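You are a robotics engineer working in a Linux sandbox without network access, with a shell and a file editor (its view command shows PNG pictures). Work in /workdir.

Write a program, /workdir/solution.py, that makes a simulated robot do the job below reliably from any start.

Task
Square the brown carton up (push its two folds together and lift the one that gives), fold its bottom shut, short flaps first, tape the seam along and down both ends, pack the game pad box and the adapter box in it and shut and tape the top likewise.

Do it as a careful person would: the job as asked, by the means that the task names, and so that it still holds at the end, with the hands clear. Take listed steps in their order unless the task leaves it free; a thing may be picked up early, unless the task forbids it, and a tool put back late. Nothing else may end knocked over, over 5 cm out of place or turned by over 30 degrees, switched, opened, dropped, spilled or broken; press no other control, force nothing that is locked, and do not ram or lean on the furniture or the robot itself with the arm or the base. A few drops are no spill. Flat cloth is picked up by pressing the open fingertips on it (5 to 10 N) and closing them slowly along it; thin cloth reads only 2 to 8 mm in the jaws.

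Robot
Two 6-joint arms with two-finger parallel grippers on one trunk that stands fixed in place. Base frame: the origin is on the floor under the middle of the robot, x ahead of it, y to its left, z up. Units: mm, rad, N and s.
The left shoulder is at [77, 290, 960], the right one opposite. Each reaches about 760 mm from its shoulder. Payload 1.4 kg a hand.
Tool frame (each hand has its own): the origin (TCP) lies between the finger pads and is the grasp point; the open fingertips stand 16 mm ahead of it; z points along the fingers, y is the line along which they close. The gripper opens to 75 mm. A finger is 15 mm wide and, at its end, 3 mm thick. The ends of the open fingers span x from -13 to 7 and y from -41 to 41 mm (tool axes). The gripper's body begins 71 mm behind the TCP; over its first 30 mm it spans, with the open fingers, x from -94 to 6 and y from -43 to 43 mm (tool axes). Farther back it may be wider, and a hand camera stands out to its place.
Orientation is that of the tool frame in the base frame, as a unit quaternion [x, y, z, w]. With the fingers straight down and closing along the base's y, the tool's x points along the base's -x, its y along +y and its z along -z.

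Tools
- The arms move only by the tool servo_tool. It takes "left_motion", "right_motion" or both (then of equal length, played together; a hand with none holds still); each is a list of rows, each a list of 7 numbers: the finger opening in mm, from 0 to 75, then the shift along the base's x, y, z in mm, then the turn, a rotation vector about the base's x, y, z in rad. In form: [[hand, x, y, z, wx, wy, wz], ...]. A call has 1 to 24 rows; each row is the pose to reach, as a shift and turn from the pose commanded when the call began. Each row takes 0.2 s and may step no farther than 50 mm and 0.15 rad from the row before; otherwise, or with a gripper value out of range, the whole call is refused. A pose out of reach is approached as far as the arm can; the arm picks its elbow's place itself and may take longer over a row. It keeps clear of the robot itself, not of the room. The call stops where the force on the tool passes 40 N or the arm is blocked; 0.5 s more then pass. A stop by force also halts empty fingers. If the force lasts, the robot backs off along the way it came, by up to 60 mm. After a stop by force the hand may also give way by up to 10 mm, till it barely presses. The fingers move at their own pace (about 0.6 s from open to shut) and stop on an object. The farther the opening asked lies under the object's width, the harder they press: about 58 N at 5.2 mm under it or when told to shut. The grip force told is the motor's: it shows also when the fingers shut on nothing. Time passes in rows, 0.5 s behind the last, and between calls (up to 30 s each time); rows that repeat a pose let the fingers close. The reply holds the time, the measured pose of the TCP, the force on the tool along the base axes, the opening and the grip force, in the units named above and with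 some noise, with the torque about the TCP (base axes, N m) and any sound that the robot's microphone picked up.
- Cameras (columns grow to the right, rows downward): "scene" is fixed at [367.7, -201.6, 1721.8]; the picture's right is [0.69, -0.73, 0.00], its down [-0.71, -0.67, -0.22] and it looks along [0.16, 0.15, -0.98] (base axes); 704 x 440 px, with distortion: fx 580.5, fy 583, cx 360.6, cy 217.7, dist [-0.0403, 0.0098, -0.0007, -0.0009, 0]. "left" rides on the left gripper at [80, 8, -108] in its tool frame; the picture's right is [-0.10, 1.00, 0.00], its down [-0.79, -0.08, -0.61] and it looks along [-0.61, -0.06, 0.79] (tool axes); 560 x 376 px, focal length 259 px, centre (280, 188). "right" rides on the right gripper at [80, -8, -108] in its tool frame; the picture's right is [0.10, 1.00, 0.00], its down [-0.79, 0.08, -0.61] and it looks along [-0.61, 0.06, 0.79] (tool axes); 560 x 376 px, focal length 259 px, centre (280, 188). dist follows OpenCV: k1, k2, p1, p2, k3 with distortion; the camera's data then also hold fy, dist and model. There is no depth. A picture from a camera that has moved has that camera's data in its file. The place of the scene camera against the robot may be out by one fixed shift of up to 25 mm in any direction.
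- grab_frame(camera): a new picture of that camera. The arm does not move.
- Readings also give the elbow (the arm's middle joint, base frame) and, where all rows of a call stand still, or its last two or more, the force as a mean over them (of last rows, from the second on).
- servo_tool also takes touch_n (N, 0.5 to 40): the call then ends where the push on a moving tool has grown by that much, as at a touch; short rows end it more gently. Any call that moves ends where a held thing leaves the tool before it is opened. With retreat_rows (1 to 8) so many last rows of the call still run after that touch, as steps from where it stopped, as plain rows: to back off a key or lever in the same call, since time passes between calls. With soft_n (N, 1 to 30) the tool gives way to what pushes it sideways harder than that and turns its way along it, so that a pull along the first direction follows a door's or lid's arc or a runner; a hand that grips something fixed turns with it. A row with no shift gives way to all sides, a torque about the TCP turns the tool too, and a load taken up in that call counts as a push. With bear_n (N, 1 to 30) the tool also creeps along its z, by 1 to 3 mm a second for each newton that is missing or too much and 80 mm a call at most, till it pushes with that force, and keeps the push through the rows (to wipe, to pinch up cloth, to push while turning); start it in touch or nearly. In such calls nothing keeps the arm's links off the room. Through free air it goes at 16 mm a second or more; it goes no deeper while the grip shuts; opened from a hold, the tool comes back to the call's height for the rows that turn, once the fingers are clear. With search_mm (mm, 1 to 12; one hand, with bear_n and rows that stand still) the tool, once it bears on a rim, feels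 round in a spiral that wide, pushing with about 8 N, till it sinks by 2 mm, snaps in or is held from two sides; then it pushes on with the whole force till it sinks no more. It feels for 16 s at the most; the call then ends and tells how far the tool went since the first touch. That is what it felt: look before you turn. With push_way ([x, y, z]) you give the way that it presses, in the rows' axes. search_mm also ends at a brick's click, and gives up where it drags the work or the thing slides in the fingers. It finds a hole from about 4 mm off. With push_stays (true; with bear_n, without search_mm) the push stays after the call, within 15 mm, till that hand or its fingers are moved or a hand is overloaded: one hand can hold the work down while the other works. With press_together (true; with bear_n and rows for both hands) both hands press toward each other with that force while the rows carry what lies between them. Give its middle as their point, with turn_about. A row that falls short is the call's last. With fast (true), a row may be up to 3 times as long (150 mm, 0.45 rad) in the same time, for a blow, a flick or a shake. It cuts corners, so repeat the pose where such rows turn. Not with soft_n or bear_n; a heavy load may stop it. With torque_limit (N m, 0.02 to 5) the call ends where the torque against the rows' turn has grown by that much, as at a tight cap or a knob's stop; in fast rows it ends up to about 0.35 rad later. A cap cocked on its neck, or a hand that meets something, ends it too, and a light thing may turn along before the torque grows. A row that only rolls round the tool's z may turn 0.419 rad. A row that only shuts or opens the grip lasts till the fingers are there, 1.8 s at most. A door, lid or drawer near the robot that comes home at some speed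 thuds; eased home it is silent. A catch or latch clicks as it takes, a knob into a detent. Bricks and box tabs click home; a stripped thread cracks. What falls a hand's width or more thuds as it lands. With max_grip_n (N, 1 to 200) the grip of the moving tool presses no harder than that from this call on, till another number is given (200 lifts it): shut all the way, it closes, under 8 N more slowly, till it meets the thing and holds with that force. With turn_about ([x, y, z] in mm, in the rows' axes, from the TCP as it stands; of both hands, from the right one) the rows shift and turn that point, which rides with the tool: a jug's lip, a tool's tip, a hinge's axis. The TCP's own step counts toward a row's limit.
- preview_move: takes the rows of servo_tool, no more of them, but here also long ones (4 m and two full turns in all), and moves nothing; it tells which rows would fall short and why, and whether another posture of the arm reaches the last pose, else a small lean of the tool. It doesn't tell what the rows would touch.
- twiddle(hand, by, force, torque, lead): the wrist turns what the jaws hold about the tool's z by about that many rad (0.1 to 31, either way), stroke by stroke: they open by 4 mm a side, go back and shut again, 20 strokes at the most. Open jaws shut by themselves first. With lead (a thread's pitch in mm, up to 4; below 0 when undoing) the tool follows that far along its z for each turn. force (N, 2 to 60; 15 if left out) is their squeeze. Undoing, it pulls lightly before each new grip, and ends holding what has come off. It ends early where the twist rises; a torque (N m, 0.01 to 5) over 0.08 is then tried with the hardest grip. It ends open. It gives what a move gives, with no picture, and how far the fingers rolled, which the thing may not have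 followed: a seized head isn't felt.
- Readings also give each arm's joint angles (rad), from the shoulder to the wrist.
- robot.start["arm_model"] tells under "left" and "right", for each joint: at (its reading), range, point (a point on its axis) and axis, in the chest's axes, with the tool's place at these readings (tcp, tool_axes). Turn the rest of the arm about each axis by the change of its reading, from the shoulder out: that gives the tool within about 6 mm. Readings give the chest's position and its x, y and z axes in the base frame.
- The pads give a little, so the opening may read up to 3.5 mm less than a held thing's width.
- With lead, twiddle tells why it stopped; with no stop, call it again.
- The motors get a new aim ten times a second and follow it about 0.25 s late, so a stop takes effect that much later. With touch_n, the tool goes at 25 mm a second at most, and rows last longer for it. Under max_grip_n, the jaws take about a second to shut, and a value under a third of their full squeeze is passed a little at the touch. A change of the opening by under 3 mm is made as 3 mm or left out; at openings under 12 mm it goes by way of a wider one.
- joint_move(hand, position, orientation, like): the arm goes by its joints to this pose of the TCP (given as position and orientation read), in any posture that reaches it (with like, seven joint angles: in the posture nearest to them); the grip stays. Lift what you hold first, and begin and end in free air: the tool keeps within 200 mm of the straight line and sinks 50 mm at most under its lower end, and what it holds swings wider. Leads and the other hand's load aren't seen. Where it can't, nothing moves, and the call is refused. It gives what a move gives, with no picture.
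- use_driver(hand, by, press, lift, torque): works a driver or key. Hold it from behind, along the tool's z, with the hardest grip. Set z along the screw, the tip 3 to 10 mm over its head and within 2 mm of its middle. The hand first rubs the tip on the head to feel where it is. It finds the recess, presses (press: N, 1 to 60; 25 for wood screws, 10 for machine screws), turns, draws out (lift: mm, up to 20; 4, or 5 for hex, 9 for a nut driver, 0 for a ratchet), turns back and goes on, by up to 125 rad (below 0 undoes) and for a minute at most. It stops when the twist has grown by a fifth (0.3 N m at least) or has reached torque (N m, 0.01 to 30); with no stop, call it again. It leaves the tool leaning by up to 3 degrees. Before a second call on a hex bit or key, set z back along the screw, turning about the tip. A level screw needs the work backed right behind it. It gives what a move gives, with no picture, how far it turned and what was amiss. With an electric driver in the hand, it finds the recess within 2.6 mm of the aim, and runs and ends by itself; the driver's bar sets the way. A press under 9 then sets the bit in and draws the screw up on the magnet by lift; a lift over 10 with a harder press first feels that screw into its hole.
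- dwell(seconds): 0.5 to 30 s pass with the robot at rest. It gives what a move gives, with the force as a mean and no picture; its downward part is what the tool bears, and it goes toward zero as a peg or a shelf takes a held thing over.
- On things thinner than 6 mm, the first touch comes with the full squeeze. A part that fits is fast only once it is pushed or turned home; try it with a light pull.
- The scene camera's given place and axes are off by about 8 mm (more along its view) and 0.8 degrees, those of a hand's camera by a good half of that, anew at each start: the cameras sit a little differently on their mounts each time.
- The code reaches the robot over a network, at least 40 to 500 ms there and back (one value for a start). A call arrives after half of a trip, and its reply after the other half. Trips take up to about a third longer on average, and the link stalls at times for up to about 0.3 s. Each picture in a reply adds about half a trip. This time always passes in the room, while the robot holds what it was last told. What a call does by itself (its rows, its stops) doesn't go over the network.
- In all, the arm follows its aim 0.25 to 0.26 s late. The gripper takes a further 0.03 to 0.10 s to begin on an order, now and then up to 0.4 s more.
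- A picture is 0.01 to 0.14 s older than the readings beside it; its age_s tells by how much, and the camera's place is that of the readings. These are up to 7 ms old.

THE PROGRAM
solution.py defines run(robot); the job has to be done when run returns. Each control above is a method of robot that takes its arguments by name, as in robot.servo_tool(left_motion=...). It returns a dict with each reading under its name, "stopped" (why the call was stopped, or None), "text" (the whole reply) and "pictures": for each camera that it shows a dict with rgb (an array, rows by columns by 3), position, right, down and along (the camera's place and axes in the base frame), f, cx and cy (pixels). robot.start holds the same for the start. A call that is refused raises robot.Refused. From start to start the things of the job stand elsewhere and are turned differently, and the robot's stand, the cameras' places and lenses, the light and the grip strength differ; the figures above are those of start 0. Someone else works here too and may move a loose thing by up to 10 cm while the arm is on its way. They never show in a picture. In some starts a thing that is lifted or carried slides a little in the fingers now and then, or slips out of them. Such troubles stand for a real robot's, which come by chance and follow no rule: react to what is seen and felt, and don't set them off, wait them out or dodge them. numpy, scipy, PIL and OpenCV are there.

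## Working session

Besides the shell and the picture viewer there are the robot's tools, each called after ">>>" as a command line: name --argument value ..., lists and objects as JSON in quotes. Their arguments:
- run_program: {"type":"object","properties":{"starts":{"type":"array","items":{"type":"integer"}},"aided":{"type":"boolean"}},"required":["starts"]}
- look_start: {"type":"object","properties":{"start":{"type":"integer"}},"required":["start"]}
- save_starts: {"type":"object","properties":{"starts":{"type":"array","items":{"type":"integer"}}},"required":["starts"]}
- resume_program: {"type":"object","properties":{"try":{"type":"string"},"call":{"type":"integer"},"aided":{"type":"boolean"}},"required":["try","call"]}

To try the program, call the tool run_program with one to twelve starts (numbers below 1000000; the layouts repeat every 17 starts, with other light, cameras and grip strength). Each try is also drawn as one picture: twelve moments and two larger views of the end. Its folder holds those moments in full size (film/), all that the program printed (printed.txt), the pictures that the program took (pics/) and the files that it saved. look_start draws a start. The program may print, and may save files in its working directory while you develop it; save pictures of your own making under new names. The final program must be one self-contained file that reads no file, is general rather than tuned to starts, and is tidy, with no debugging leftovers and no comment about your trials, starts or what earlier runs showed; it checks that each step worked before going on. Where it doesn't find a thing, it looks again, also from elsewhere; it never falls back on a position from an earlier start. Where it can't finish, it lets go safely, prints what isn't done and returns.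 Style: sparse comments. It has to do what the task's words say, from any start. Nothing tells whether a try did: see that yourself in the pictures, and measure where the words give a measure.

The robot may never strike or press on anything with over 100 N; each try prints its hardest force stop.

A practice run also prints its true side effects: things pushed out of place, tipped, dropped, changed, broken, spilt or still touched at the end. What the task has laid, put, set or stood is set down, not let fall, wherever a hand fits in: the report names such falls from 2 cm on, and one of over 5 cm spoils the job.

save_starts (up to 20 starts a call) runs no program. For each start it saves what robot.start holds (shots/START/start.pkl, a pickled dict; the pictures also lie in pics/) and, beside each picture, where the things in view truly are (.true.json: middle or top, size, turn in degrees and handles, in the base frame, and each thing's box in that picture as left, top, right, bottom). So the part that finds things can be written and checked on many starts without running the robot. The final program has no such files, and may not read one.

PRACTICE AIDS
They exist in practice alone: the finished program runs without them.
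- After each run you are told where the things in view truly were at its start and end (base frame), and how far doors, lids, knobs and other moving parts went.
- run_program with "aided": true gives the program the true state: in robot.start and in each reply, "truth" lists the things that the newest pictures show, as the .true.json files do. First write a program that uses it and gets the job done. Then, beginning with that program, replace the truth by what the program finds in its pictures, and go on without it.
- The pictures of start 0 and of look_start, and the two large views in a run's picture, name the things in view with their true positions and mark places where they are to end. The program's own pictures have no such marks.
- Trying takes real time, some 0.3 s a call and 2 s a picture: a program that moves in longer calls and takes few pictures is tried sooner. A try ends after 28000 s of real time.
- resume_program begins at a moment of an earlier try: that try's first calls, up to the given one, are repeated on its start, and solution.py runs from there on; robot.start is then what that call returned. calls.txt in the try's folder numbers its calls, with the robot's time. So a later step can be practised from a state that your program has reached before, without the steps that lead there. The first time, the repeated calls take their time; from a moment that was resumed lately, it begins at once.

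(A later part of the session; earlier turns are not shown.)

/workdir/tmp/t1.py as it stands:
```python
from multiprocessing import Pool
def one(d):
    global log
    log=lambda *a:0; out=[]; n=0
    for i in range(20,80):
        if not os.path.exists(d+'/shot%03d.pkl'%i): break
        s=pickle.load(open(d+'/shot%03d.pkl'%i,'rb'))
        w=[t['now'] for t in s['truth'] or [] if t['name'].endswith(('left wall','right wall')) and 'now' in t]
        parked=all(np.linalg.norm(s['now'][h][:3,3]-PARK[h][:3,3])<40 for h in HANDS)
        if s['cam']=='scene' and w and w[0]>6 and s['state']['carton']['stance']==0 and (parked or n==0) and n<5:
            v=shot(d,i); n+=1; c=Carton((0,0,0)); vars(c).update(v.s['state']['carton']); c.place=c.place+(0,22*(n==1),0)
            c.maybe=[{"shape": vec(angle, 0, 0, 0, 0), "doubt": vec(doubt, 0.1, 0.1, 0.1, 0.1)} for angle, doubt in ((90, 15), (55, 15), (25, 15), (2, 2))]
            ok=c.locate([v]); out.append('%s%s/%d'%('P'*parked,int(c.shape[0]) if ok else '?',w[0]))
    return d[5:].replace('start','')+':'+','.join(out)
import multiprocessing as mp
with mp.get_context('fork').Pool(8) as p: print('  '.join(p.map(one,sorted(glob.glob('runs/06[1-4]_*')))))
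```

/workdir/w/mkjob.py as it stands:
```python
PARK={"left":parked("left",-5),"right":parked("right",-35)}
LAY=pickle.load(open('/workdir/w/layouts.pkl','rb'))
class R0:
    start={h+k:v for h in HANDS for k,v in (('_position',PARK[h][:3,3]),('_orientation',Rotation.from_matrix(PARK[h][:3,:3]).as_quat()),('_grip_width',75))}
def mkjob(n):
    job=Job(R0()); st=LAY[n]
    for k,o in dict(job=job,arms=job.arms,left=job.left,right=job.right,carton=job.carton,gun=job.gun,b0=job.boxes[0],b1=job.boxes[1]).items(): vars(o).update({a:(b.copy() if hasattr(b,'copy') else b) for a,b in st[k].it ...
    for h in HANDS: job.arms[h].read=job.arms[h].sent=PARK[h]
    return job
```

```bash
cd /workdir && cat prog/8_tape.py
```

```text
# ---------------------------------------------------------------- taping

TAPING_GRIP = Gun("", ()).hold(-58, 73, -1)


def right_gun(job):
    """Raises the gun that lies upside down past the upright, and lets it down on its head in a loose grip."""
    arms, gun = job.arms, job.gun
    grip = gun.hold(-118, 50, -1)

    def lowered(place, angle):
        G = placed(*place) @ pose(153 * X, spin(Y, angle)) @ pose((-153, 0, 58), spin(X, 180))
        return pose(at(G, grip[:3, 3]), spin(G[:3, 1], 2.3 * (angle - 50)) @ (G @ grip)[:3, :3])

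    def way(*place):
        return {"right": [shifted(lowered(place, 50), 30 * Z), *(lowered(place, angle) for angle in range(50, -1, -10))]}

    place = vec(*job.easiest(product(range(450, 541, 30), (-520, -490, -460), (-30, -10, 10)), way, gun,
                             cost=lambda *p: (math.dist(p, (480, -490, 10)) + job.crowding(gun, p)) / 1000))
    above, down, *arc = way(*place)["right"]
    job.approach(gun, lambda: {"right": shifted(gun.T @ grip, 75 * Z)}, {"right": 55}, ("scene", "right"))
    job.lift("right", gun, grip, 110)
    job.travel(right=above)
    arms.go(step=8, rest=2, right=down)
    log('  flip', arms.right.tip - at(down, TIP), arms.right.width)
    job.right.carry()
    gun.place = place
    gun.fell(*place[:2])
    arms.fingers(right=0, options={"max_grip_n": 12})
    arms.go(step=8, turn=0.07, rest=2, right=arc)
    log('  flipped', arms.right.tip - at(arc[-1], TIP), arms.right.width)
    arms.fingers(right=55, options={"max_grip_n": 200})
    arms.go(right=shifted(arc[-1], 75 * Z))


def move_gun(job, goal, within):
    """Moves the gun across the table, in as many goes as the wrist needs, and onto its proper side."""
    gun, plan = job.gun, []

    def reached(share):
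        end = gun_rest(job) - (0, 0, 18) if gun.upside_down else goal
        return gun.place + share * np.r_[(end - gun.place)[:2], wrap(end[2] - gun.place[2])]

    def above():
        job.fetch(gun)
        grips, whole = gun.grips(), reached(1) - gun.place

        def way(share, k):
            return {"right": [shifted(placed(*gun.place + t * share * whole) @ grips[k], z * Z)
                              for t, z in ((0, 75), (0, 0), (0.5, 20), (1, 0), (1, 75))]}

        share, k = job.easiest(product((1, 0.7, 0.45, 0.25), range(len(grips))), way, gun,
                               cost=lambda share, k: 0.3 * (1 - share) + k / 200)
        plan[:] = reached(share), grips[k]
        return {"right": way(share, k)["right"][0]}

    for _ in range(9):
        job.find(gun, "right")
        if gun.moved(reached(1)) > within:
            job.approach(gun, above, {"right": 55}, ("scene", "right"))
            place, grip = plan
            job.lift("right", gun, grip, 20)
            job.arms.go(right=shifted(placed(*place) @ grip, 20 * Z), step=12, turn=0.07)
            job.lay("right", place)
        elif gun.upside_down:
            right_gun(job)
        else:
            return
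    raise Failed("the tape gun does not get to its place")


def gun_rest(job):
    """A free place where the gun can be taken with the camera toward its head, as taping needs."""
    def cost(x, y, yaw):
        return (math.dist((x, y, 2 * yaw), (435, -505, 110)) + job.crowding(job.gun, (x, y, yaw), job.carton)) / 1000

    return vec(*job.easiest(product(range(390, 481, 15), (-535, -520, -505, -490), (50, 55, 60, 65)),
                            lambda *place: {"right": [shifted(placed(*place) @ TAPING_GRIP, z * Z) for z in (0, 130)]},
                            job.gun, job.carton, cost=cost))


def ready_gun(job):
    move_gun(job, gun_rest(job), 20)


def take_gun(job):
    gun = job.gun

    def above():
        if job.right.margin(*(shifted(gun.T @ TAPING_GRIP, z * Z) for z in (0, 130))) < 0.02:
            ready_gun(job)
        return {"right": shifted(gun.T @ TAPING_GRIP, 75 * Z)}

    job.approach(gun, above, {"right": 55}, ("scene", "right"))
    job.lift("right", gun, TAPING_GRIP, 130)


def pinning(C, force=0.0, z=0.0, back=0.0, brace=0.0):
    """The left hand's shut fingers on the seam, out of the gun's way, or drawn back from there."""
    T = tip_at(at(C, (10, -38, 15 + z)) + back * Y, pointing(-92 + back / 10, 40))
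    force = min(force, 125 / max(gap(T, loaded("left", T, (-Z, TIP)))[0], 1))
    return loaded("left", T, (brace * C[:3, 1] - force * Z, TIP))


def rolling(C, grip, y, z, lean, push=(0, 0)):
    """The hand with the gun's roller at y along the seam and z over the top, pushing along these two."""
    u, v = -cos(lean) * Z - sin(lean) * C[:3, 1], sin(lean) * Z - cos(lean) * C[:3, 1]
    R = np.c_[u, v, np.cross(u, v)]
    T = pose(at(C, (0, y, z + 1.5)) - R @ Gun.ROLLER, R) @ grip
    return loaded("right", T, (C[:3, :3] @ vec(0, *push), at(inv(grip), Gun.ROLLER)))


def drooped(grip, angle):
    return pose(grip[:3, 3], spin(Y, -angle) @ grip[:3, :3])


def sight_roller(job):
    """Measures with the left hand's camera how far the gun has turned in the fingers, and how far beside and above
    its reckoned place the roller is apart from that."""
    carton, view, hand = job.carton, job.look("left"), job.right.now
    roller = disc(*Gun.ROLLER[:2], 12.3, 5, 53, 6)

    def model(p):
        T, G = nudged(view.T, p[:6]), hand @ inv(drooped(job.gun.grip, p[6]))
        return [(view, T, carton.blocks(), [CARD], [TABLE, GREY]),
                (view, T, at(G, roller) + carton.T[:3, :3] @ (p[7], 0, p[8]), [TAPE], [GREY, CARD])]

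    spread = np.r_[4, 4, 4, np.radians([2, 2, 2]), 5, 5, 8]
    fits = [fit(model, np.r_[np.zeros(6), turn, 0, up], spread, (24, 14, 7, 3, 2)) for turn, up in ((2, 6), (2, 16), (9, 8), (-5, 8))]
    p, _, matches = max(fits, key=lambda f: f[2].sum())
    log('@sight', p[6:], matches)
    require(matches[0] > 55 and matches[1] > 22, "the tape gun's roller is not to be seen")
    return p[6:]


class Taping:
    """One strip up the right end, along the seam and down the left end. `felt` is where the gun finds the carton."""

    def __init__(self, job):
        self.job, self.arms, self.gun, self.felt, self.lean = job, job.arms, job.gun, np.zeros(3), 20

    def roller(self, *where):
        return rolling(self.job.carton.mouth @ pose(self.felt), self.gun.grip, *where)

    def roll(self, *way, step=4, **more):
        self.lean = way[-1][2]
        self.arms.go(right=[self.roller(*where) for where in way], step=step, **more)
        log('@%d,%d' % way[-1][:2], self.place(), self.arms.right.exerted(at(inv(self.gun.grip), Gun.ROLLER)) @ self.job.carton.mouth[:3, :3], len(self.arms.heard), 'SNAP' * self.arms.heard.count('snap'))

    def place(self):
        G = inv(self.job.carton.mouth) @ self.arms.right.now @ inv(self.gun.grip)
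        return at(G, Gun.ROLLER) - self.felt - 1.5 * Z

    def line_up(self):
        self.job.approach(self.job.carton, lambda: {"right": self.roller(-190, 65, 20)}, {})
        droop = 0
        for _ in range(3):
            self.roll((-95, 40, 20), step=15, rest=1)
            turn, beside, above = sight_roller(self.job)
            droop += turn
            require(abs(droop - 3) < 10, "the tape gun has turned in the fingers")
            self.gun.grip, self.felt = drooped(self.gun.grip, turn), vec(4 - beside, 0, 5 - above)
            self.arms.right.carry(self.gun)
            if abs(turn) < 1.5:
                break

    def up_right_end(self):
        self.roll((-152, 30, 15), (-143, -46, 15), step=15)
        self.arms.heard = []
        self.roll((-125, -46, 15, (6.5, 0)), step=6, rest=3)
        require(abs(self.place()[1] + 127.5) < 16, "the roller does not meet the carton's end")
        self.felt[1] = self.place()[1] + 127.5
        self.roll((-125, -22, 15, (6.5, 1)), (-125, -12, 17, (6, 0.5)), step=5)
        self.roll((-125, -6, 18, (2.5, 0.5)), (-124, 4, 19, (1, 0.5)), (-119, 16, 21, (0.5, 0.5)), rest=1)
        self.roll((-108, 18, 23, (0.5, 0)), (-104, 14, 24, (0, -2)), rest=1)
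        require(self.place()[2] > 4, "the roller does not climb the edge")
        self.roll((-100, 16, 24, (0, -8)), (-68, 16, 25, (0, -8)), step=5)
        require("rip" in self.arms.heard, "the tape does not stick")

    def along_seam(self):
        """The tape holds the flaps by now; the left hand makes way and then pins the carton behind the gun."""
        C = self.job.carton.mouth
        self.arms.go(left=[straddling(C), straddling(C, 15, y=110), straddling(C, 50, x=70, y=120)])
        self.job.travel({"left": 0}, left=pinning(C, 0, 50, 170))
        self.roll((-20, 16, 36, (0, -8)), (95, 16, 38, (0, -8)), step=8)
        self.arms.go(left=[pinning(C, 0, 30, 70), pinning(C, 0, 10)])
        self.arms.go(left=pinning(C, 16), step=8, rest=2)

    def down_left_end(self):
        carton, lag = self.job.carton, np.clip(89 - self.place()[1], 0, 15)
        for lead in (lag, lag + 10, lag + 20):
            self.roll((113 + lead, 15, 44, (0, -7)), (120 + lead, 11, 52, (0, -4)), (123 + lead, 2, 57, (-1, -2)),
                      (124, -10, 60, (-1.5, -1)))
            if self.place()[2] < 0:
                break
        require(self.place()[2] < 0, "the roller does not get over the edge")
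        end = -51 if carton.stance == ON_LEGS else -45
        self.roll((124, -11, 60, (-6, -1)), step=5, left=pinning(carton.mouth, 16, brace=1.5))
        self.roll((124, end, 60, (-6, -1)), step=3)
        self.arms.heard = []
        for lean in (48, 40, 34, 26):
            self.roll((124, end, lean, (-4.5, -1)), step=15, turn=0.04)
            if "snap" in self.arms.heard:
                break

    def leave(self):
        """Lifts the roller and the left hand off the carton, wherever they are."""
        C, (_, y, z) = self.job.carton.mouth, self.place()
        if self.arms.right.width < 12:
            return
        if z < 0:
            self.roll((math.copysign(132, y), z + 3, self.lean), step=6)
        if self.arms.miss(left=pinning(C)) < 45:
            self.arms.go(left=[pinning(C), pinning(C, 0, 30, 70), pinning(C, 0, 50, 170)])
        if z < 0:
            y = math.copysign(160, y)
            self.roll((y, z + 10, min(self.lean, 30)), step=8)
        self.roll((y, 55, 25), (min(y, 60), 70, 20), step=15)


def tape_seam(job):
    take_gun(job)
    taping = Taping(job)
    taping.line_up()
    try:
        taping.up_right_end()
        job.carton.taped = True
        taping.along_seam()
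        taping.down_left_end()
    finally:
        taping.leave()
    job.set_aside("right", gun_rest(job))
    job.park("left")


ACROSS = np.r_[-64:-39:6, -10:11:5, 40:65:6]
SEAM = [(y, 5) for y in range(-100, 101, 20)]


def tape_shows(view, C, rows):
    """For each row (y, z) across the strip's way: is it in plain sight, and is its middle of the tape's colour?"""
    points = at(C, [[(x, y, z) for x in ACROSS] for y, z in rows])
    tint = sample(view.tint, view.project(points), smooth=True)
    orange = np.median((tint[..., 0] - tint[..., 1]).reshape(len(rows), 3, -1), -1)
    seen = np.isin(view.kinds(points), (CARD, TAPE)).mean(1) > 0.9
    log('   tape', view.camera, rows[0], np.where(seen, 100 * (orange[:, 1] - orange[:, ::2].max(1)), -99).astype(int))
    return np.array([seen, seen & (orange[:, 1] - orange[:, ::2].max(1) > 0.14)])


def bare_part(job):
    """The part of the strip's way that has no tape, if any; where the tape does not show, the hands look, too."""
    job.find(job.carton, "left")
    C = job.carton.mouth
    parts = [("seam", "right", SEAM, Z, unit(Z - 0.6 * C[:3, 0]))]
    for h in HANDS:
        out = SIDE[h] * C[:3, 1]
        parts.append((h + " end", h, [(113 * SIDE[h], z) for z in (-18, -24, -30, -36)], out, unit(out + 0.5 * Z)))
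    for name, hand, rows, normal, best in parts:
        target = at(C, (0, *np.mean(rows, 0)))
        known = tape_shows(job.look("scene"), C, rows) if rows is SEAM else np.zeros((2, len(rows)), bool)
        if known[1].mean() < 0.85:
            places = [T for _, T in job.viewpoints(hand, target, 160, 300, 200, normal, 66, 0.7)]
            places.sort(key=lambda T: -unit(at(T, CAMERA[hand]) - target) @ best)
            log('   places', name, len(places))
            for T in places[::len(places) // 6 + 1][:3]:
                job.travel(**{hand: T})
                view = job.look(hand)
                seen, matches, *_ = job.carton.fitted([view], job.carton.place)
                known |= tape_shows(view, seen.mouth if matches >= 20 else C, rows)
                if known[1].mean() > 0.7 and (known[0] & ~known[1]).mean() <= 0.2:
                    break
            job.park(hand)
        if (known[0] & ~known[1]).mean() > 0.2:
            return name
    return None


def face_seam(job):
    grip = job.gun.grip = drooped(TAPING_GRIP, 3)

    def ways(C):
        far = LongFlap(C, "left", -50, (30, 40))
        return {"left": [pinning(C, 0, 10), far.touch(0, 20, 30)],
                "right": [rolling(C, grip, 125, -25, 60, (-6, -1)), rolling(C, grip, -140, -46, 15)]}

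    job.right.carry(job.gun)
    place = work_place(job, 422, 63, 122, ways)
    job.right.carry()
    carry(job, place, 11)


def seal(job):
    """Folds the long flaps and tapes them; what an earlier attempt has done is built on."""
    carton = job.carton
    ready_gun(job)
    job.find(carton, "left")
    if carton.shape[NEAR] < 15:
        face_seam(job)
        fold_far_flap(job)
    bare = bare_part(job) if carton.taped else "seam"
    if bare is None:
        return
    if bare != "seam":
        hold_shut(job)
    else:
        carton.shape[[NEAR, FAR]] = np.minimum(carton.shape[[NEAR, FAR]], 52)
        fold_near_flap(job)
    tape_seam(job)
    bare = bare_part(job)
    require(bare is None, f"tape is missing on the {bare}")
```

```bash
cd /workdir && cat L F D; echo; ./L 67 141 short2 | cut -c1-220 | head -90; echo ......; ./L 67 172 stand | cut -c1-220 | head -60
```

```text
#!/bin/bash
# L RUN START FROMSTEP [extra exclude]
cd /workdir; W=${W:-165} ./lg $1 "$2" "calibrated|locate.*True|easiest|^    [~^ ]|fold (left|right)|width|^  File|^    [a-z_]+[ .(]|^$|TEXT.*heard${4:+|$4}" | sed -n "/== $3 /,\$p" | head -${N:-60}
#!/bin/bash
# F RUN [START]: where each start ended, with the lines before a failure
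for d in /workdir/runs/$(printf %03d $1)_*${2}; do echo "## $(basename $d) $(grep '^== ' $d/log.txt | tail -1)"; grep -B${B:-4} -A9 FAILED $d/log.txt | grep -v -E "^    [~^ ]+$|^  File|^$|try: return _play|^    raise " | sed 's/[~^]\{4,\}//g' | cut -c1-${W:-190}; done
#!/bin/bash
# D RUN [START]: drops, where the thing landed, and what followed
cd /workdir; ./p <<EE
import re
for d in sorted(glob.glob('runs/%03d_*$2'%$1)):
    L=open(d+'/log.txt').read().splitlines(); S=[pickle.load(open(f,'rb')) for f in sorted(glob.glob(d+'/shot*.pkl'))]
    st=S[-1]['state']; print('##',d[14:],'edge',st['job']['edge'],[l for l in L if l.startswith('== ')][-1]); step=''; last=''
    for l in L:
        if l.startswith('== '): step=l.split()[1]
        if l.startswith('INJECT') or ('left the tool' in l and 'TEXT' in l):
            c=int(l.split()[1]); name={'pad':'game pad box','adapter':'adapter box'}.get(step,'red tape gun')
            t=next((t for s in S if s['call']>c for t in s['truth'] or [] if t['name']==name),None)
            print('  ',step,'DROP' if l[0]=='I' else 'SLIP',c,re.sub(r"[' ]",'',l[l.find('['):l.find(']')+1])[:60] if l[0]=='I' else '',re.sub(r'\.\d*','',l[l.rfind('['):]) if l[0]=='I' else '','->',t and ([int(x) for x in t['centre']],int(t['yaw']),t.get('tilt')))
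        elif l.startswith('FAILED'):
            m=' < '.join(re.findall(r'(\w+):',l)[:6])
            if 'drop' not in last and 'left the tool' not in last and last!=prev: print('      ',l.split()[2],last[:60],'|',m)
        elif l.startswith('PRINT'): prev=last; last=l.split(': ',1)[-1]
        elif l.strip().startswith(('haul','flip')): print('      ',re.sub(r' +',' ',l.strip())[:130])
EE

== short2 call 431 t 879
  #134 bB=90.2 lW=87.6 rB=89.9 rW=87.6 [456, -131, 792] y-133.0 t90
   locate carton ['scene'] [376.9 -75.3 -42.   88.3   0.9   0.   -1.2   2.6] shown 0.74 bare 0.01 unsure [1.  1.  0.3] 120
  #135 bB=90.2 fB=90.2 lB=89.9 lW=87.6 rB=89.9 rW=87.6 [456, -131, 792] y-133.0 t90
   locate carton ['scene'] [371.6 -74.2 -39.3  88.5   0.9   0.   -1.6   1. ] shown 0.64 bare 0.0 unsure [2.6 1.5 1.5] 85
carry [371.6 -74.2 -39.3] [400. -80.  -7.] [1, -1, 0]
  pinch 0.48
  #136 bB=90.2 fB=90.1 lB=89.9 lW=87.6 rB=89.9 rW=87.6 [492, -70, 792] y-98.0 t90
   locate carton ['scene'] [389.3 -62.4  -4.6  89.    0.9   0.4  -4.1   1. ] shown 0.66 bare 0.0 unsure [1.9 0.8 1.2] 48
  #137 bB=90.2 fB=90.1 lB=89.9 lW=87.6 rB=89.9 rW=87.6 [492, -70, 792] y-98.0 t90
   locate carton ['scene'] [389.3 -62.5  -4.7  89.3   0.9   0.7  -4.8   1. ] shown 0.69 bare 0.0 unsure [1.7 0.7 1.1] 58
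carry [389.3 -62.5  -4.7] [400. -80.  -7.] [1, -1, 0]
  pinch 2.08
  #138 bB=90.2 fB=90.1 lB=89.9 lW=87.6 rB=89.9 rW=87.6 [487, -71, 792] y-96.0 t90
   locate carton ['scene'] [384.5 -66.9  -2.7  89.8   0.9   0.7  -4.2   1. ] shown 0.66 bare 0.0 unsure [1.8 0.8 1.2] 47
  #139 bB=90.2 fB=90.1 lB=89.9 lW=87.6 rB=89.9 rW=87.6 [487, -71, 792] y-96.0 t90
   locate carton ['scene'] [384.9 -66.8  -2.9  90.1   0.9   0.6  -4.4   1. ] shown 0.68 bare 0.0 unsure [1.7 0.8 1.1] 53
carry [384.9 -66.8  -2.9] [400. -80.  -7.] [1, -1, 0]
  pinch 2.87
  #140 bB=90.1 fB=90.1 lB=89.8 lW=87.6 rB=89.9 rW=87.6 [485, -75, 792] y-96.0 t90
   locate carton ['scene'] [383.4 -71.2  -3.5  90.6   0.9   0.3  -3.2   1. ] shown 0.66 bare 0.0 unsure [1.8 0.8 1.2] 50
  #141 bB=90.1 fB=90.1 lB=89.8 lW=87.6 rB=89.9 rW=87.6 [485, -75, 792] y-96.0 t90
   locate carton ['scene'] [383.4 -71.1  -3.6  91.    0.9  -0.1  -2.8   1. ] shown 0.69 bare 0.0 unsure [1.7 0.7 1.1] 58
carry [383.4 -71.1  -3.6] [400. -80.  -7.] [1, -1, 0]
  pinch 1.65
  #142 bB=90.1 fB=90.1 lB=89.8 lW=87.6 rB=89.8 rW=87.6 [482, -76, 792] y-96.0 t90
   locate carton ['scene'] [381.8 -72.   -4.3  91.5   0.9  -0.4  -2.2   1. ] shown 0.66 bare 0.0 unsure [1.7 0.8 1.1] 52
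  #143 bB=90.1 fB=90.1 lB=89.8 lW=87.6 rB=89.8 rW=87.6 [482, -76, 792] y-96.0 t90
   locate carton ['scene'] [381.7 -72.   -4.4  91.8   0.9  -0.8  -1.5   1. ] shown 0.68 bare 0.0 unsure [1.7 0.7 1.1] 58
carry [381.7 -72.   -4.4] [400. -80.  -7.] [1, -1, 0]
  pinch 1.46
PRINT 471 Trying to short2: the carton does not get to its place.
FAILED call 471 carry:raise Failed("the carton does not get to < push_short_flaps:carry(job, work_place(job, 400, -7, 100) < fold_top_short_flaps:C = push_short_flap
  #144 bB=90.1 fB=90.1 lB=89.8 lW=87.6 rB=89.8 rW=87.6 [481, -79, 792] y-96.0 t90
   recentre left [0.2 0.1 0.9] [ 0.6 -0.5  1.6]
   recentre right [0.6 0.7 0.2] [ 0.6 -1.2  0.4]
  withdrawn 482 False
  #147 lB=89.8 lW=87.6 rB=89.8 rW=87.6 [481, -79, 792] y-96.0 t90
   locate carton ['scene'] [382.1 -74.9  -5.7  92.2   0.9  -0.6  -0.5   0.7] shown 0.76 bare 0.0 unsure [1.7 0.8 1.1] 70
  #148 bB=90.1 fB=90.1 lB=89.8 lW=87.6 rB=89.8 rW=87.6 [481, -79, 792] y-96.0 t90
   locate carton ['scene'] [381.9 -74.2  -5.6  92.7   0.9  -1.1  -1.1   0.7] shown 0.69 bare 0.0 unsure [1.6 0.7 1.1] 63
carry [381.9 -74.2  -5.6] [400. -80.  -7.] [1, -1, 0]
  pinch 1.17
  #149 bB=90.1 fB=90.1 lB=89.8 lW=87.6 rB=89.8 rW=87.6 [478, -80, 792] y-97.0 t90
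   locate carton ['scene'] [380.  -75.   -6.8  93.    0.9  -1.7  -0.1   0.7] shown 0.68 bare 0.0 unsure [1.7 0.7 1.1] 57
  #150 bB=90.1 fB=90.1 lB=89.8 lW=87.6 rB=89.8 rW=87.6 [478, -80, 792] y-97.0 t90
   locate carton ['scene'] [380.  -75.1  -6.9  93.2   0.9  -2.2   0.3   0.7] shown 0.69 bare 0.0 unsure [1.7 0.7 1.1] 58
carry [380.  -75.1  -6.9] [400. -80.  -7.] [1, -1, 0]
  pinch 0.8
  #151 bB=90.1 fB=90.1 lB=89.8 lW=87.6 rB=89.8 rW=87.6 [478, -81, 792] y-97.0 t90
   locate carton ['scene'] [380.3 -76.2  -7.1  93.6   0.9  -2.7   0.3   0.7] shown 0.69 bare 0.0 unsure [1.7 0.7 1.1] 60
  #152 bB=90.1 fB=90.1 lB=89.8 lW=87.6 rB=89.8 rW=87.6 [478, -81, 792] y-97.0 t90
   locate carton ['scene'] [380.2 -76.1  -7.1  93.7   0.9  -3.2   0.7   0.7] shown 0.69 bare 0.0 unsure [1.7 0.7 1.1] 58
carry [380.2 -76.1  -7.1] [400. -80.  -7.] [1, -1, 0]
  pinch 0.66
  #153 bB=90.1 fB=90.1 lB=89.8 lW=87.6 rB=89.8 rW=87.6 [478, -83, 792] y-97.0 t90
   locate carton ['scene'] [380.7 -78.3  -7.5  94.    0.9  -3.4   1.4   0.7] shown 0.69 bare 0.0 unsure [1.7 0.7 1.1] 60
  #154 bB=90.1 fB=90.1 lB=89.8 lW=87.6 rB=89.8 rW=87.6 [478, -83, 792] y-97.0 t90
   locate carton ['scene'] [380.5 -78.3  -7.5  94.1   0.9  -3.7   1.5   0.7] shown 0.7 bare 0.0 unsure [1.6 0.7 1.1] 61
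carry [380.5 -78.3  -7.5] [400. -80.  -7.] [1, -1, 0]
......
== stand call 113 t 206
  #45 lW=92.6 rW=92.6
   locate carton ['scene'] [ 376.3 -144.2   -5.5   91.8    0.     0.     0.     0. ] shown 0.91 bare 0.0 unsure [0.4 0.9 0.3] 156
PRINT 114 Trying to stand: no free way for the right hand.
FAILED call 114 travel:raise Failed(f"no free way for the {wait < travel:self.arms.travel(self.blocks(), grip, ** < approach:self.travel(grip, **poses) < stand_up:jo
  #46 lW=92.6 rW=92.6
   recentre left [ 0.1 -0.1  0.7] [0.5 0.1 0.9]
   recentre right [-0.4 -0.2 -0. ] [ 0.2 -0.6  1. ]
  withdrawn 124 False
  #49 lW=92.6 rW=92.6 [381, -148, 742] y-96.0 t0
   locate carton ['scene'] [ 376.3 -144.2   -5.5   91.8    0.     0.     0.     0. ] shown 0.91 bare 0.0 unsure [0.4 0.9 0.3] 158
PRINT 125 Trying to stand: no free way for the right hand.
FAILED call 125 travel:raise Failed(f"no free way for the {wait < travel:self.arms.travel(self.blocks(), grip, ** < approach:self.travel(grip, **poses) < stand_up:jo
  #50 lW=92.6 rW=92.6 [381, -148, 742] y-96.0 t0
   recentre left [0.3 0.3 0.1] [0.5 0.  0.7]
   recentre right [ 0.6 -0.   0.5] [ 1.  -0.7  1.1]
  withdrawn 135 False
  #53 lW=92.6 rW=92.6 [381, -148, 742] y-96.0 t0
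   locate carton ['scene'] [ 376.3 -144.2   -5.5   91.8    0.     0.     0.     0. ] shown 0.91 bare 0.0 unsure [0.4 0.9 0.3] 158
PRINT 136 Trying to stand: no free way for the right hand.
FAILED call 136 travel:raise Failed(f"no free way for the {wait < travel:self.arms.travel(self.blocks(), grip, ** < approach:self.travel(grip, **poses) < stand_up:jo
  #54 lW=92.6 rW=92.6 [381, -148, 742] y-96.0 t0
   recentre left [0.1 0.  0.4] [ 0.5 -0.2  1. ]
   recentre right [0.  0.4 0.1] [ 0.7 -0.2  1.4]
  withdrawn 146 False
  #57 lW=92.6 rW=92.6 [381, -148, 742] y-96.0 t0
   locate carton ['scene'] [ 376.3 -144.2   -5.5   91.8    0.     0.     0.     0. ] shown 0.91 bare 0.0 unsure [0.4 0.9 0.3] 158
PRINT 147 Trying to stand: no free way for the right hand.
FAILED call 147 travel:raise Failed(f"no free way for the {wait < travel:self.arms.travel(self.blocks(), grip, ** < approach:self.travel(grip, **poses) < stand_up:jo
  #58 lW=92.6 rW=92.6 [381, -148, 742] y-96.0 t0
   recentre left [-0.9  0.7 -0.4] [0.9 0.4 0.5]
   recentre right [-0.5 -0.1 -0.3] [ 0.7 -0.3  0.3]
  withdrawn 157 False
  #61 lW=92.6 rW=92.6 [381, -148, 742] y-96.0 t0
   locate carton ['scene'] [ 376.3 -144.3   -5.5   91.9    0.     0.     0.     0. ] shown 0.91 bare 0.0 unsure [0.4 0.9 0.3] 159
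PRINT 158 Trying to stand: no free way for the right hand.
FAILED call 158 travel:raise Failed(f"no free way for the {wait < travel:self.arms.travel(self.blocks(), grip, ** < approach:self.travel(grip, **poses) < stand_up:jo
  #62 lW=92.6 rW=92.6 [381, -148, 742] y-96.0 t0
   recentre left [ 0.1  0.1 -0.3] [0.6 0.3 0.9]
   recentre right [-0.1  0.7  0.2] [ 0.4 -0.4  0.9]
  withdrawn 168 False
GAVE UP stand
```

```bash
cd /workdir && cat devlib.py | head -80; cat src/t1.py; cat src/dev.py; cat w/clr.py | head -40
```

```text
import sys,glob,pickle,os,numpy as np,cv2
sys.path.insert(0,'/workdir')
src=''.join(open(f).read() for f in sorted(glob.glob('/workdir/prog/*.py')))
exec(compile(src,'prog','exec'),globals())
def log(*a):
    with np.printoptions(precision=1,suppress=True,linewidth=220):
        print(*[round(float(v),2) if isinstance(v,(float,np.floating)) else v for v in a])
from tools_montage import montage
def rundir(run,start=None):
    return sorted(glob.glob('/workdir/runs/%03d_*%s'%(run,'' if start is None else 'start%d'%start)))[0]
def shot(d,n,errors=None):
    s=pickle.load(open('%s/shot%03d.pkl'%(d,n),'rb')); p=dict(s['pic']); p['rgb']=cv2.imdecode(p['rgb'],1)[:,:,::-1].copy()
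    v=View(s['cam'],p); v.rgb=p['rgb']; v.T=s['T']; v.posture=s['posture']; v.mount=s['mount']; v.s=s; v.truth={t['name']:t for t in s['truth'] or []}
    if errors is not None:
        if v.camera=='scene': v.T=nudged(v.told,errors['scene'])
        else: v.T=nudged(Arm(v.camera).true(v.posture,errors[v.camera])@v.mount,errors[v.camera][9:])
    return v
def shots(d,errors=None): return [shot(d,int(f[-7:-4]),errors) for f in sorted(glob.glob(d+'/shot*.pkl'))]
def draw(v,blocks,colour=(255,0,255),scale=1,im=None):
    im=cv2.resize(v.rgb,None,fx=scale,fy=scale,interpolation=cv2.INTER_CUBIC) if im is None else im
    for c in (v.project(blocks)+0.5)*scale-0.5:
        for a,b in EDGES: cv2.line(im,tuple(np.round(c[a]*16).astype(int).clip(-1e6,1e6).astype(int).tolist()),tuple(np.round(c[b]*16).clip(-1e6,1e6).astype(int).tolist()),colour,1,cv2.LINE_AA,4)
    return im
PAL=np.array([(150,150,150),(40,110,90),(200,150,80),(40,60,220),(20,200,40),(255,230,0),(255,0,0),(0,0,0)],np.uint8)
DEV_STEPS=list(zip('survey square stand short seal turn pad adapter short2 seal2 back'.split(),[s for _,s in STEPS]))
RENAME=dict(lay='square',gun='seal',face='seal',insp='seal',face2='seal2',insp2='seal2')
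G=drop('right',['line_up','leave','set_aside'],(3,90)); B=drop('left',['put_in'],(8,36))
FAULTS={}
def run(robot):
    dev_run(robot,DEV_STEPS,LAST)


# ---- development only
import sys, builtins, os, json, pickle, glob, time, traceback
from copy import deepcopy
FAULT=[None]; OPEN=[]
_LOG=open('log.txt','a')
def log(*a):
    with np.printoptions(precision=1,suppress=True,linewidth=250):
        print(*[round(float(v),2) if isinstance(v,(float,np.floating)) else v for v in a],file=_LOG,flush=True)
TRUTH={}; SHOTS=[0]; CLOCK=[0]; CALLS=[0]; REC=[]
class Counted:
    def __init__(s,r): s.r=r; s.start=r.start; s.Refused=r.Refused
    def __getattr__(s,n):
        f=getattr(s.r,n)
        def g(**k):
            CALLS[0]+=1
            if OPEN and n=='servo_tool':
                h,w=OPEN.pop()
                for row in k[h+'_motion'][-3:]: row[0]=w
            try: return f(**k)
            except s.Refused as e: log('   REFUSED',CALLS[0],str(e)[:200]); raise
        return g
def truth_line(truth):
    seen={t['name']:t for t in truth}
    sh=lambda n:n.replace('brown carton ','').replace(' flap','').replace('bottom','B').replace('top','T').replace(' ','').replace('front','f').replace('back','b').replace('left','l').replace('right','r').replace('wall','W')
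    s=' '.join(sh(n)+'=%g'%t['now'] for n,t in sorted(seen.items()) if 'now' in t and abs(t['now'])>1.5 and not (n.endswith('back wall') and any(k.endswith(('left wall','right wall')) for k in seen)))
    t=seen.get('brown carton')
    return s+(f" {[round(v) for v in t['centre']]} y{t['yaw']} t{t.get('tilt')}" if t else '')
_take=Arms.take
def _dev_take(self,reply):
    extra=[l.replace('approached as far as the arm can','')[:160] for l in reply.get('text','').split('\n') if l and not l.startswith(('stops so far','time','left_','right_','chest','left joints','right joints','stopped: None','truth','taken'))]
    if extra and reply is not self.robot.start: log('   TEXT',CALLS[0],reply.get('time'),extra)
    self.reply=reply; CLOCK[0]=reply.get('time',CLOCK[0])
    if reply.get('truth'): TRUTH.update({t['name']:dict(t,time=CLOCK[0]) for t in reply['truth']})
    return _take(self,reply)
Arms.take=_dev_take
_play=Arms.play
def _dev_play(self,tracks,*a,**k):
    for h,t in tracks.items():
        m=self[h].margin(*t)
        if m<-0.02: log('   REACH',CALLS[0]+1,h,m)
    if FAULT[0]: FAULT[0](self,[f.name for f in traceback.extract_stack()],tracks)
    try: return _play(self,tracks,*a,**k)
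    finally: REC.append(dict(call=CALLS[0],time=CLOCK[0],**{h:dict(now=self[h].now,aim=self[h].aim,w=self[h].width,F=self[h].exerted()) for h in HANDS}))
Arms.play=_dev_play
_look=Job.look
def _dev_look(self,camera):
    v=_look(self,camera); r=self.arms.reply; p=r['pictures'][camera]
    v.number=SHOTS[0]; SHOTS[0]+=1
    S=dict(cam=camera,time=CLOCK[0],call=CALLS[0],pic={k:(cv2.imencode('.jpg',x[:,:,::-1],[cv2.IMWRITE_JPEG_QUALITY,97,cv2.IMWRITE_JPEG_SAMPLING_FACTOR,cv2.IMWRITE_JPEG_SAMPLING_FACTOR_444])[1] if k=='rgb' else x) for k,x in p.items()},truth=r.get('truth'),T=v.T,posture=getattr(v,'posture',None),mount=getattr(v,'mount',None),now={h:self.arms[h].now for h in HANDS},w={h:self.arms[h].width for h in HANDS},state=freeze(self))
    pickle.dump(S,open('shot%03d.pkl'%v.number,'wb'))
    if self.edge and camera=='scene' and r.get('truth'): log('  #%d'%v.number,truth_line(r['truth']))
    return v
Job.look=_dev_look
def _parts(job): return dict(job=job,arms=job.arms,left=job.left,right=job.right,carton=job.carton,gun=job.gun,b0=job.boxes[0],b1=job.boxes[1])
def freeze(job):
    ok=lambda v:v is None or isinstance(v,(np.ndarray,int,float,str,bool,np.floating,np.integer,np.bool_,np.random.Generator,set)) or (isinstance(v,(list,tuple)) and all(map(ok,v)))
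    return deepcopy({n:{k:v for k,v in vars(o).items() if ok(v)} for n,o in _parts(job).items()})
def thaw(job,state):
    for n,o in _parts(job).items(): vars(o).update(state[n])
    if state['job'].get('gun_home') is not None: job.gun.home=state['job']['gun_home']
def checkpoint(job,name):
    log('== %s call %d t %.0f'%(name,CALLS[0],CLOCK[0])); 
    pickle.dump(dict(name=name,calls=CALLS[0],time=CLOCK[0],state=freeze(job),truth=TRUTH),open('ckpt_%s.pkl'%name,'wb'))
def restore(job):
    """On a resumed try: the name of the step to go on with."""
    if job.robot.start['time']<1: return None
    best=None
    for f in sorted(glob.glob('/workdir/runs/*/ckpt_*.pkl')):
        c=pickle.load(open(f,'rb')); d=abs(c['time']-job.robot.start['time'])+sum(np.abs(c['state'][h]['read'][:3,3]-job.arms[h].read[:3,3]).sum() for h in HANDS if h+'_position' in job.robot.start)
        if best is None or d<=best[0]: best=d,c,f
    d,c,f=best; log('resumed',f[14:],d); thaw(job,c['state']); CALLS[0]=c['calls']; CLOCK[0]=c['time']; TRUTH.update(c['truth'])
    return c['name']
def print(*a,**k):
    if 'file' in k: return builtins.print(*a,**k)
    builtins.print(*a); log('PRINT',CALLS[0],*a)
_withdraw=withdraw
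def withdraw(job):
    FAULT[0]=None
    log('FAILED call',CALLS[0],' < '.join('%s:%s'%(f.name,f.line[:40]) for f in traceback.extract_tb(sys.exc_info()[2])[::-1] if f.name not in ('require','_dev_play','attempt','g'))[:400])
    for c in ('scene','left','right'): job.look(c)
    _withdraw(job); log('  withdrawn',CALLS[0],[job.arms.miss(**{h:job.arms[h].rest}) for h in HANDS]>[30,30])
def dev_run(robot,steps,last=None):
    job=Job(Counted(robot)); first=restore(job); names=[n for n,_ in steps]
    first=RENAME.get(first,first); luck=np.random.default_rng(int(abs(robot.start['left_position'][0]*1000)))
    try:
        for name,step in steps[names.index(first) if first else 0:]:
            job.arms.wait(0.5) if name!=first and name!=names[0] else None
            checkpoint(job,name)
            FAULT[0]=FAULTS[name](job,luck) if name in FAULTS else None
            if not attempt(job,name,step): log('GAVE UP',name); return
            if name==last: break
        job.arms.wait(0.5); checkpoint(job,names[names.index(name)+1] if name!=names[-1] else 'end')
    except Exception:
        log('FAILED CRASH',CALLS[0],''.join(traceback.format_exc().splitlines(True)[-9:]))
    finally: pickle.dump(REC,open('rec.pkl','wb'))

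def drop(hand,places,rows):
    """Opens the fingers once, some rows into the moves made under these functions."""
    def make(job,luck):
        left=[int(luck.integers(*rows))]
        def fn(arms,stack,tracks):
            if hand not in tracks or not any(all(p in stack for p in ps.split('+')) for ps in places): return
            if not (arms[hand].grip==0 and arms[hand].width>1.2): return
            t=tracks[hand]; left[0]-=len(t)
            if left[0]>0: return
            FAULT[0]=None; t=t[:max(len(t)+left[0],0)+3]
            if len(t)>8: _play(arms,{hand:t[:-8]})
            OPEN.append((hand,min(arms[hand].width+14,75))); _play(arms,{hand:t[-8:]})
            log('INJECT',CALLS[0],stack[-6:-1],t[max(len(t)-3,0)][:3,3])
            _play(arms,{hand:t[-1:]*5}); raise Failed('injected drop')
        return fn
    return make
exec(open('w/mkjob.py').read())
def clearance(job,TL,TR):
    l,r=job.left,job.right
    a,ra=arm_balls('left',np.clip(l.motor_angles(TL),LOW+.01,HIGH-.01),hand_balls('left',0)); b,rb=arm_balls('right',np.clip(r.motor_angles(TR),LOW+.01,HIGH-.01),hand_balls('right',23))
    d=np.linalg.norm(a[:,None]-b,axis=-1)-ra[:,None]-rb
    i,j=np.unravel_index(d.argmin(),d.shape)
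    return d.min(),i,j
def seq(lead): return [(113+lead,15,44,(0,-7)),(120+lead,11,52,(0,-4)),(123+lead,2,57,(-1,-2)),(124,-10,60,(-1.5,-1)),(124,-11,60,(-6,-1)),(124,-50,60,(-6,-1))]
def states(runs=('062','063','064')):
    out=[]
    for r in runs:
      for d in sorted(glob.glob('runs/%s_*'%r)):
        f=d+'/ckpt_seal.pkl'
        if os.path.exists(f): out.append((d[5:],pickle.load(open(f,'rb'))['state']))
    return out
def jobof(st):
    job=mkjob(0)
    for k,o in dict(job=job,left=job.left,right=job.right,carton=job.carton,gun=job.gun,b0=job.boxes[0],b1=job.boxes[1]).items(): vars(o).update(st[k])
    job.gun.grip=drooped(TAPING_GRIP,3); job.right.carry(job.gun); return job
def pin2(C,force=0.,z=0.,back=0.,x=10,y=-45,heading=-92,pitch=40):
    T = tip_at(at(C, (x, y, 15 + z)) + back * Y, pointing(heading + back / 10, pitch))
    force = min(force, 125 / max(gap(T, loaded("left", T, (-Z, TIP)))[0], 1))
    return loaded("left", T, (- force * Z, TIP))
def score(job,place,**k):
    C=placed(*place,TABLE_Z+178); g=job.gun.grip
    TL=pin2(C,16,**k)
    c=min(clearance(job,TL,rolling(C,g,*w))[0] for w in seq(8)[:5])
    lm=job.left.margin(TL,pin2(C,0,30,70,**k),pin2(C,0,10,**k))
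    far=[rolling(C,g,*w) for w in seq(8)[2:]]
    body=job.arms.room('right',np.array([job.right.motor_angles(T) for T in far]),BODY,23)[:,2].min()
    rm=job.right.margin(*far); rs=job.right.margin(rolling(C,g,-143,-46,15),rolling(C,g,-190,65,20))
    return c,lm*100,body,rm*100,rs*100
```

```bash
cd /workdir && grep -E "calibrated|^room|^== |locate" runs/067_start141/log.txt | cut -c1-170 | head -60
```

```text
== survey call 0 t 0
calibrated [ 378.5 -103.6  -21.3] [ 71 127 107 150 161 139 111 272 131 106 179 133 113  91 122  99 109 128 151  92 205 107  96 141 105 101  72]
   locate tape gun ['scene'] [ 430. -490.    0.] shown 0.02 bare 0.19 unsure [12. 12.  6.] 0
   locate tape gun ['scene'] [ 377.4 -495.    34.7] shown 0.27 bare 0.0 unsure [0.9 1.  1. ] 39
   locate game pad box ['scene'] [440. 170.   0.] shown 0.18 bare 0.74 unsure [12. 12.  6.] 0
   locate game pad box ['scene'] [380. 200.   0.] shown 0.4 bare 0.0 unsure [12. 12.  6.] 0
   locate game pad box ['left', 'scene'] [436.8 174.   -0.8] shown 0.2 bare 0.72 unsure [5.2 3.6 4. ] 12
   locate game pad box ['left', 'scene'] [340.6 177.5  -3.4] shown 0.76 bare 0.06 unsure [0.6 0.3 0.5] 143
   locate adapter box ['scene'] [446.3 230.   -0. ] shown 0.36 bare 0.31 unsure [ 5.1 12.   6. ] 2
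   locate adapter box ['scene'] [430. 240.   0.] shown 0.4 bare 0.0 unsure [12. 12.  6.] 0
   locate adapter box ['left', 'scene'] [446.2 230.   -0. ] shown 0.36 bare 0.76 unsure [ 5.1 12.   6. ] 2
   locate adapter box ['left', 'scene'] [345.  283.7  -7.6] shown 0.8 bare 0.02 unsure [0.5 0.4 1. ] 93
room 188.0 496.0 -708.0 [632. -66. -18.] 0.95
== square call 64 t 99
   locate carton ['scene'] [ 378.6 -103.5  -21.3    2.     0.     0.     0.     0. ] shown 0.75 bare 0.0 unsure [1.2 0.7 0.4] 66
   locate carton ['scene'] [ 378.5 -103.4  -21.3    2.     0.     0.     0.     0. ] shown 0.51 bare 0.0 unsure [0.6 0.6 0.2] 88
   locate carton ['scene'] [425.2 -82.3  -3.9   2.    0.    0.    0.    0. ] shown 0.62 bare 0.0 unsure [0.8 0.6 0.2] 122
   locate carton ['scene'] [425.3 -82.   -3.9   2.    0.    0.    0.    0. ] shown 0.59 bare 0.0 unsure [0.9 0.6 0.3] 117
   locate carton ['scene'] [ 414.6 -144.3   -5.3   91.9    0.     0.     0.     0. ] shown 0.86 bare 0.0 unsure [1.2 0.8 0.5] 74
   locate carton ['scene'] [ 414.9 -144.3   -5.4   91.9    0.     0.     0.     0. ] shown 0.86 bare 0.0 unsure [1.2 0.8 0.5] 72
   locate carton ['scene'] [ 414.7 -143.2   -5.1   60.8    0.     0.     0.     0. ] shown 0.81 bare 0.0 unsure [1.2 0.6 0.3] 118
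   locate carton ['scene'] [ 468.9 -100.2  -45.5   62.5    0.     0.     0.     0. ] shown 0.92 bare 0.01 unsure [6.  2.2 2.1] 10
   locate carton ['scene'] [ 414.4 -152.2   -5.7   25.     0.     0.     0.     0. ] shown 0.47 bare 0.3 unsure [ 3.2 11.9  2.4] 12
   locate carton ['scene'] [603.   42.8 -18.4  21.    0.    0.    0.    0. ] shown 0.94 bare 0.02 unsure [11.9  4.7  5. ] 3
   locate carton ['scene'] [ 415.3 -148.5   -5.9    2.3    0.     0.     0.     0. ] shown 0.54 bare 0.32 unsure [2.5 4.3 2.2] 12
   locate carton ['scene'] [559.4  18.4 -35.9   1.9   0.    0.    0.    0. ] shown 0.94 bare 0.0 unsure [7.4 5.6 2. ] 4
   locate carton ['scene'] [ 414.7 -143.3   -5.1   60.8    0.     0.     0.     0. ] shown 0.78 bare 0.0 unsure [1.3 0.6 0.4] 106
   locate carton ['scene'] [ 414.3 -143.2   -5.    60.8    0.     0.     0.     0. ] shown 0.53 bare 0.05 unsure [1.8 0.6 0.3] 110
   locate carton ['scene'] [ 406.6 -161.4   -8.1   91.9    0.     0.     0.     0. ] shown 0.88 bare 0.0 unsure [1.1 0.9 0.5] 68
   locate carton ['scene'] [ 406.7 -161.5   -8.2   91.9    0.     0.     0.     0. ] shown 0.88 bare 0.0 unsure [1.2 0.9 0.5] 66
   locate carton ['scene'] [ 406.6 -160.    -7.9   60.1    0.     0.     0.     0. ] shown 0.81 bare 0.0 unsure [1.2 0.8 0.4] 86
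   locate carton ['scene'] [ 465.3 -118.5  -47.6   60.9    0.     0.     0.     0. ] shown 0.92 bare 0.01 unsure [5.  2.7 2.8] 8
   locate carton ['scene'] [ 406.2 -156.6   -7.2   25.     0.     0.     0.     0. ] shown 0.51 bare 0.29 unsure [2.7 7.7 2.4] 12
   locate carton ['scene'] [483.5 -41.  -35.   23.1   0.    0.    0.    0. ] shown 0.91 bare 0.0 unsure [11.9 11.8  5.9] 2
   locate carton ['scene'] [ 408.  -150.    -8.1    1.9    0.     0.     0.     0. ] shown 0.57 bare 0.29 unsure [ 2.9 11.9  1.7] 12
   locate carton ['scene'] [540.8  18.  -25.    2.1   0.    0.    0.    0. ] shown 0.91 bare 0.01 unsure [4.3 5.9 2.3] 6
== stand call 121 t 241
   locate carton ['scene'] [ 406.6 -161.5   -8.1   92.     0.     0.     0.     0. ] shown 0.88 bare 0.0 unsure [1.1 0.8 0.5] 69
   locate carton ['scene', 'right'] [ 406.1 -160.7   -7.9   91.6    0.     0.     0.     0. ] shown 0.99 bare 0.0 unsure [0.6 0.7 0.4] 111
   locate carton ['scene'] [ 391.9 -163.    38.    89.6    0.     0.     3.3    0. ] shown 0.68 bare 0.0 unsure [3.2 3.9 0.8] 57
   locate carton ['scene'] [ 489.4 -120.1   34.6   93.2    0.     0.     0.     0. ] shown 0.88 bare 0.01 unsure [11.3  7.6  5.5] 7
   locate carton ['scene'] [ 414.4 -159.5   -6.8   91.6    0.     0.     0.     0. ] shown 0.8 bare 0.1 unsure [3.7 2.8 3.8] 5
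   locate carton ['scene'] [531.2 -88.8  38.6  90.3   0.    0.    0.    0. ] shown 0.99 bare 0.0 unsure [3.5 7.6 4. ] 15
== short call 134 t 270
   locate carton ['scene'] [ 391.8 -162.9   38.    89.7    0.     0.     3.8    0. ] shown 0.69 bare 0.0 unsure [3.2 3.9 0.8] 57
   locate carton ['scene'] [ 391.7 -162.8   38.    89.9    0.     0.     3.8    0. ] shown 0.76 bare 0.0 unsure [3.2 3.9 0.9] 44
   locate carton ['scene'] [390.8 -85.2  -8.2  90.9   0.    0.    3.5   0.5] shown 0.74 bare 0.0 unsure [2.4 0.9 1.8] 55
   locate carton ['scene'] [387.9 -85.1  -7.6  90.1  -0.7   0.    3.5   0.6] shown 0.41 bare 0.0 unsure [1.4 0.8 0.9] 61
   locate carton ['scene'] [388.7 -88.3  -7.3  90.6  -0.7  86.    3.5  86. ] shown 0.43 bare 0.0 unsure [5.6 1.1 3.1] 37
   locate carton ['scene'] [ 468.7 -144.   -37.9   90.    -0.7   86.     3.5   86. ] shown 0.62 bare 0.14 unsure [10.4  9.2  5.5] 1
   locate carton ['left', 'scene'] [385.8 -85.8  -6.4  89.   -0.3  86.1   1.9  86.1] shown 0.91 bare 0.0 unsure [0.6 0.4 0.4] 158
== seal call 160 t 335
   locate tape gun ['scene'] [ 377.  -494.2   33.5] shown 0.61 bare 0.0 unsure [1.6 1.4 3. ] 92
   locate tape gun ['scene'] [ 377.  -494.2   33.5] shown 0.61 bare 0.0 unsure [1.6 1.4 3. ] 92
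   locate tape gun ['right', 'scene'] [ 377.3 -494.2   34.9] shown 0.61 bare 0.13 unsure [1.5 1.2 3. ] 141
   locate tape gun ['scene', 'right'] [ 378.  -496.    37.5] shown 0.53 bare 0.23 unsure [0.7 0.6 0.9] 123
   locate tape gun ['scene'] [ 379.5 -496.1   40. ] shown 0.21 bare 0.0 unsure [1.1 1.  0.9] 42
   locate tape gun ['scene'] [ 372.1 -489.1   23.5] shown 0.21 bare 0.0 unsure [1.  1.1 1. ] 32
   locate tape gun ['right', 'scene'] [ 377.3 -494.7   35.2] shown 0.61 bare 0.15 unsure [1.5 1.2 2.8] 126
   locate tape gun ['scene', 'right'] [ 377.2 -495.5   36.4] shown 0.53 bare 0.22 unsure [0.7 0.6 0.8] 133
```

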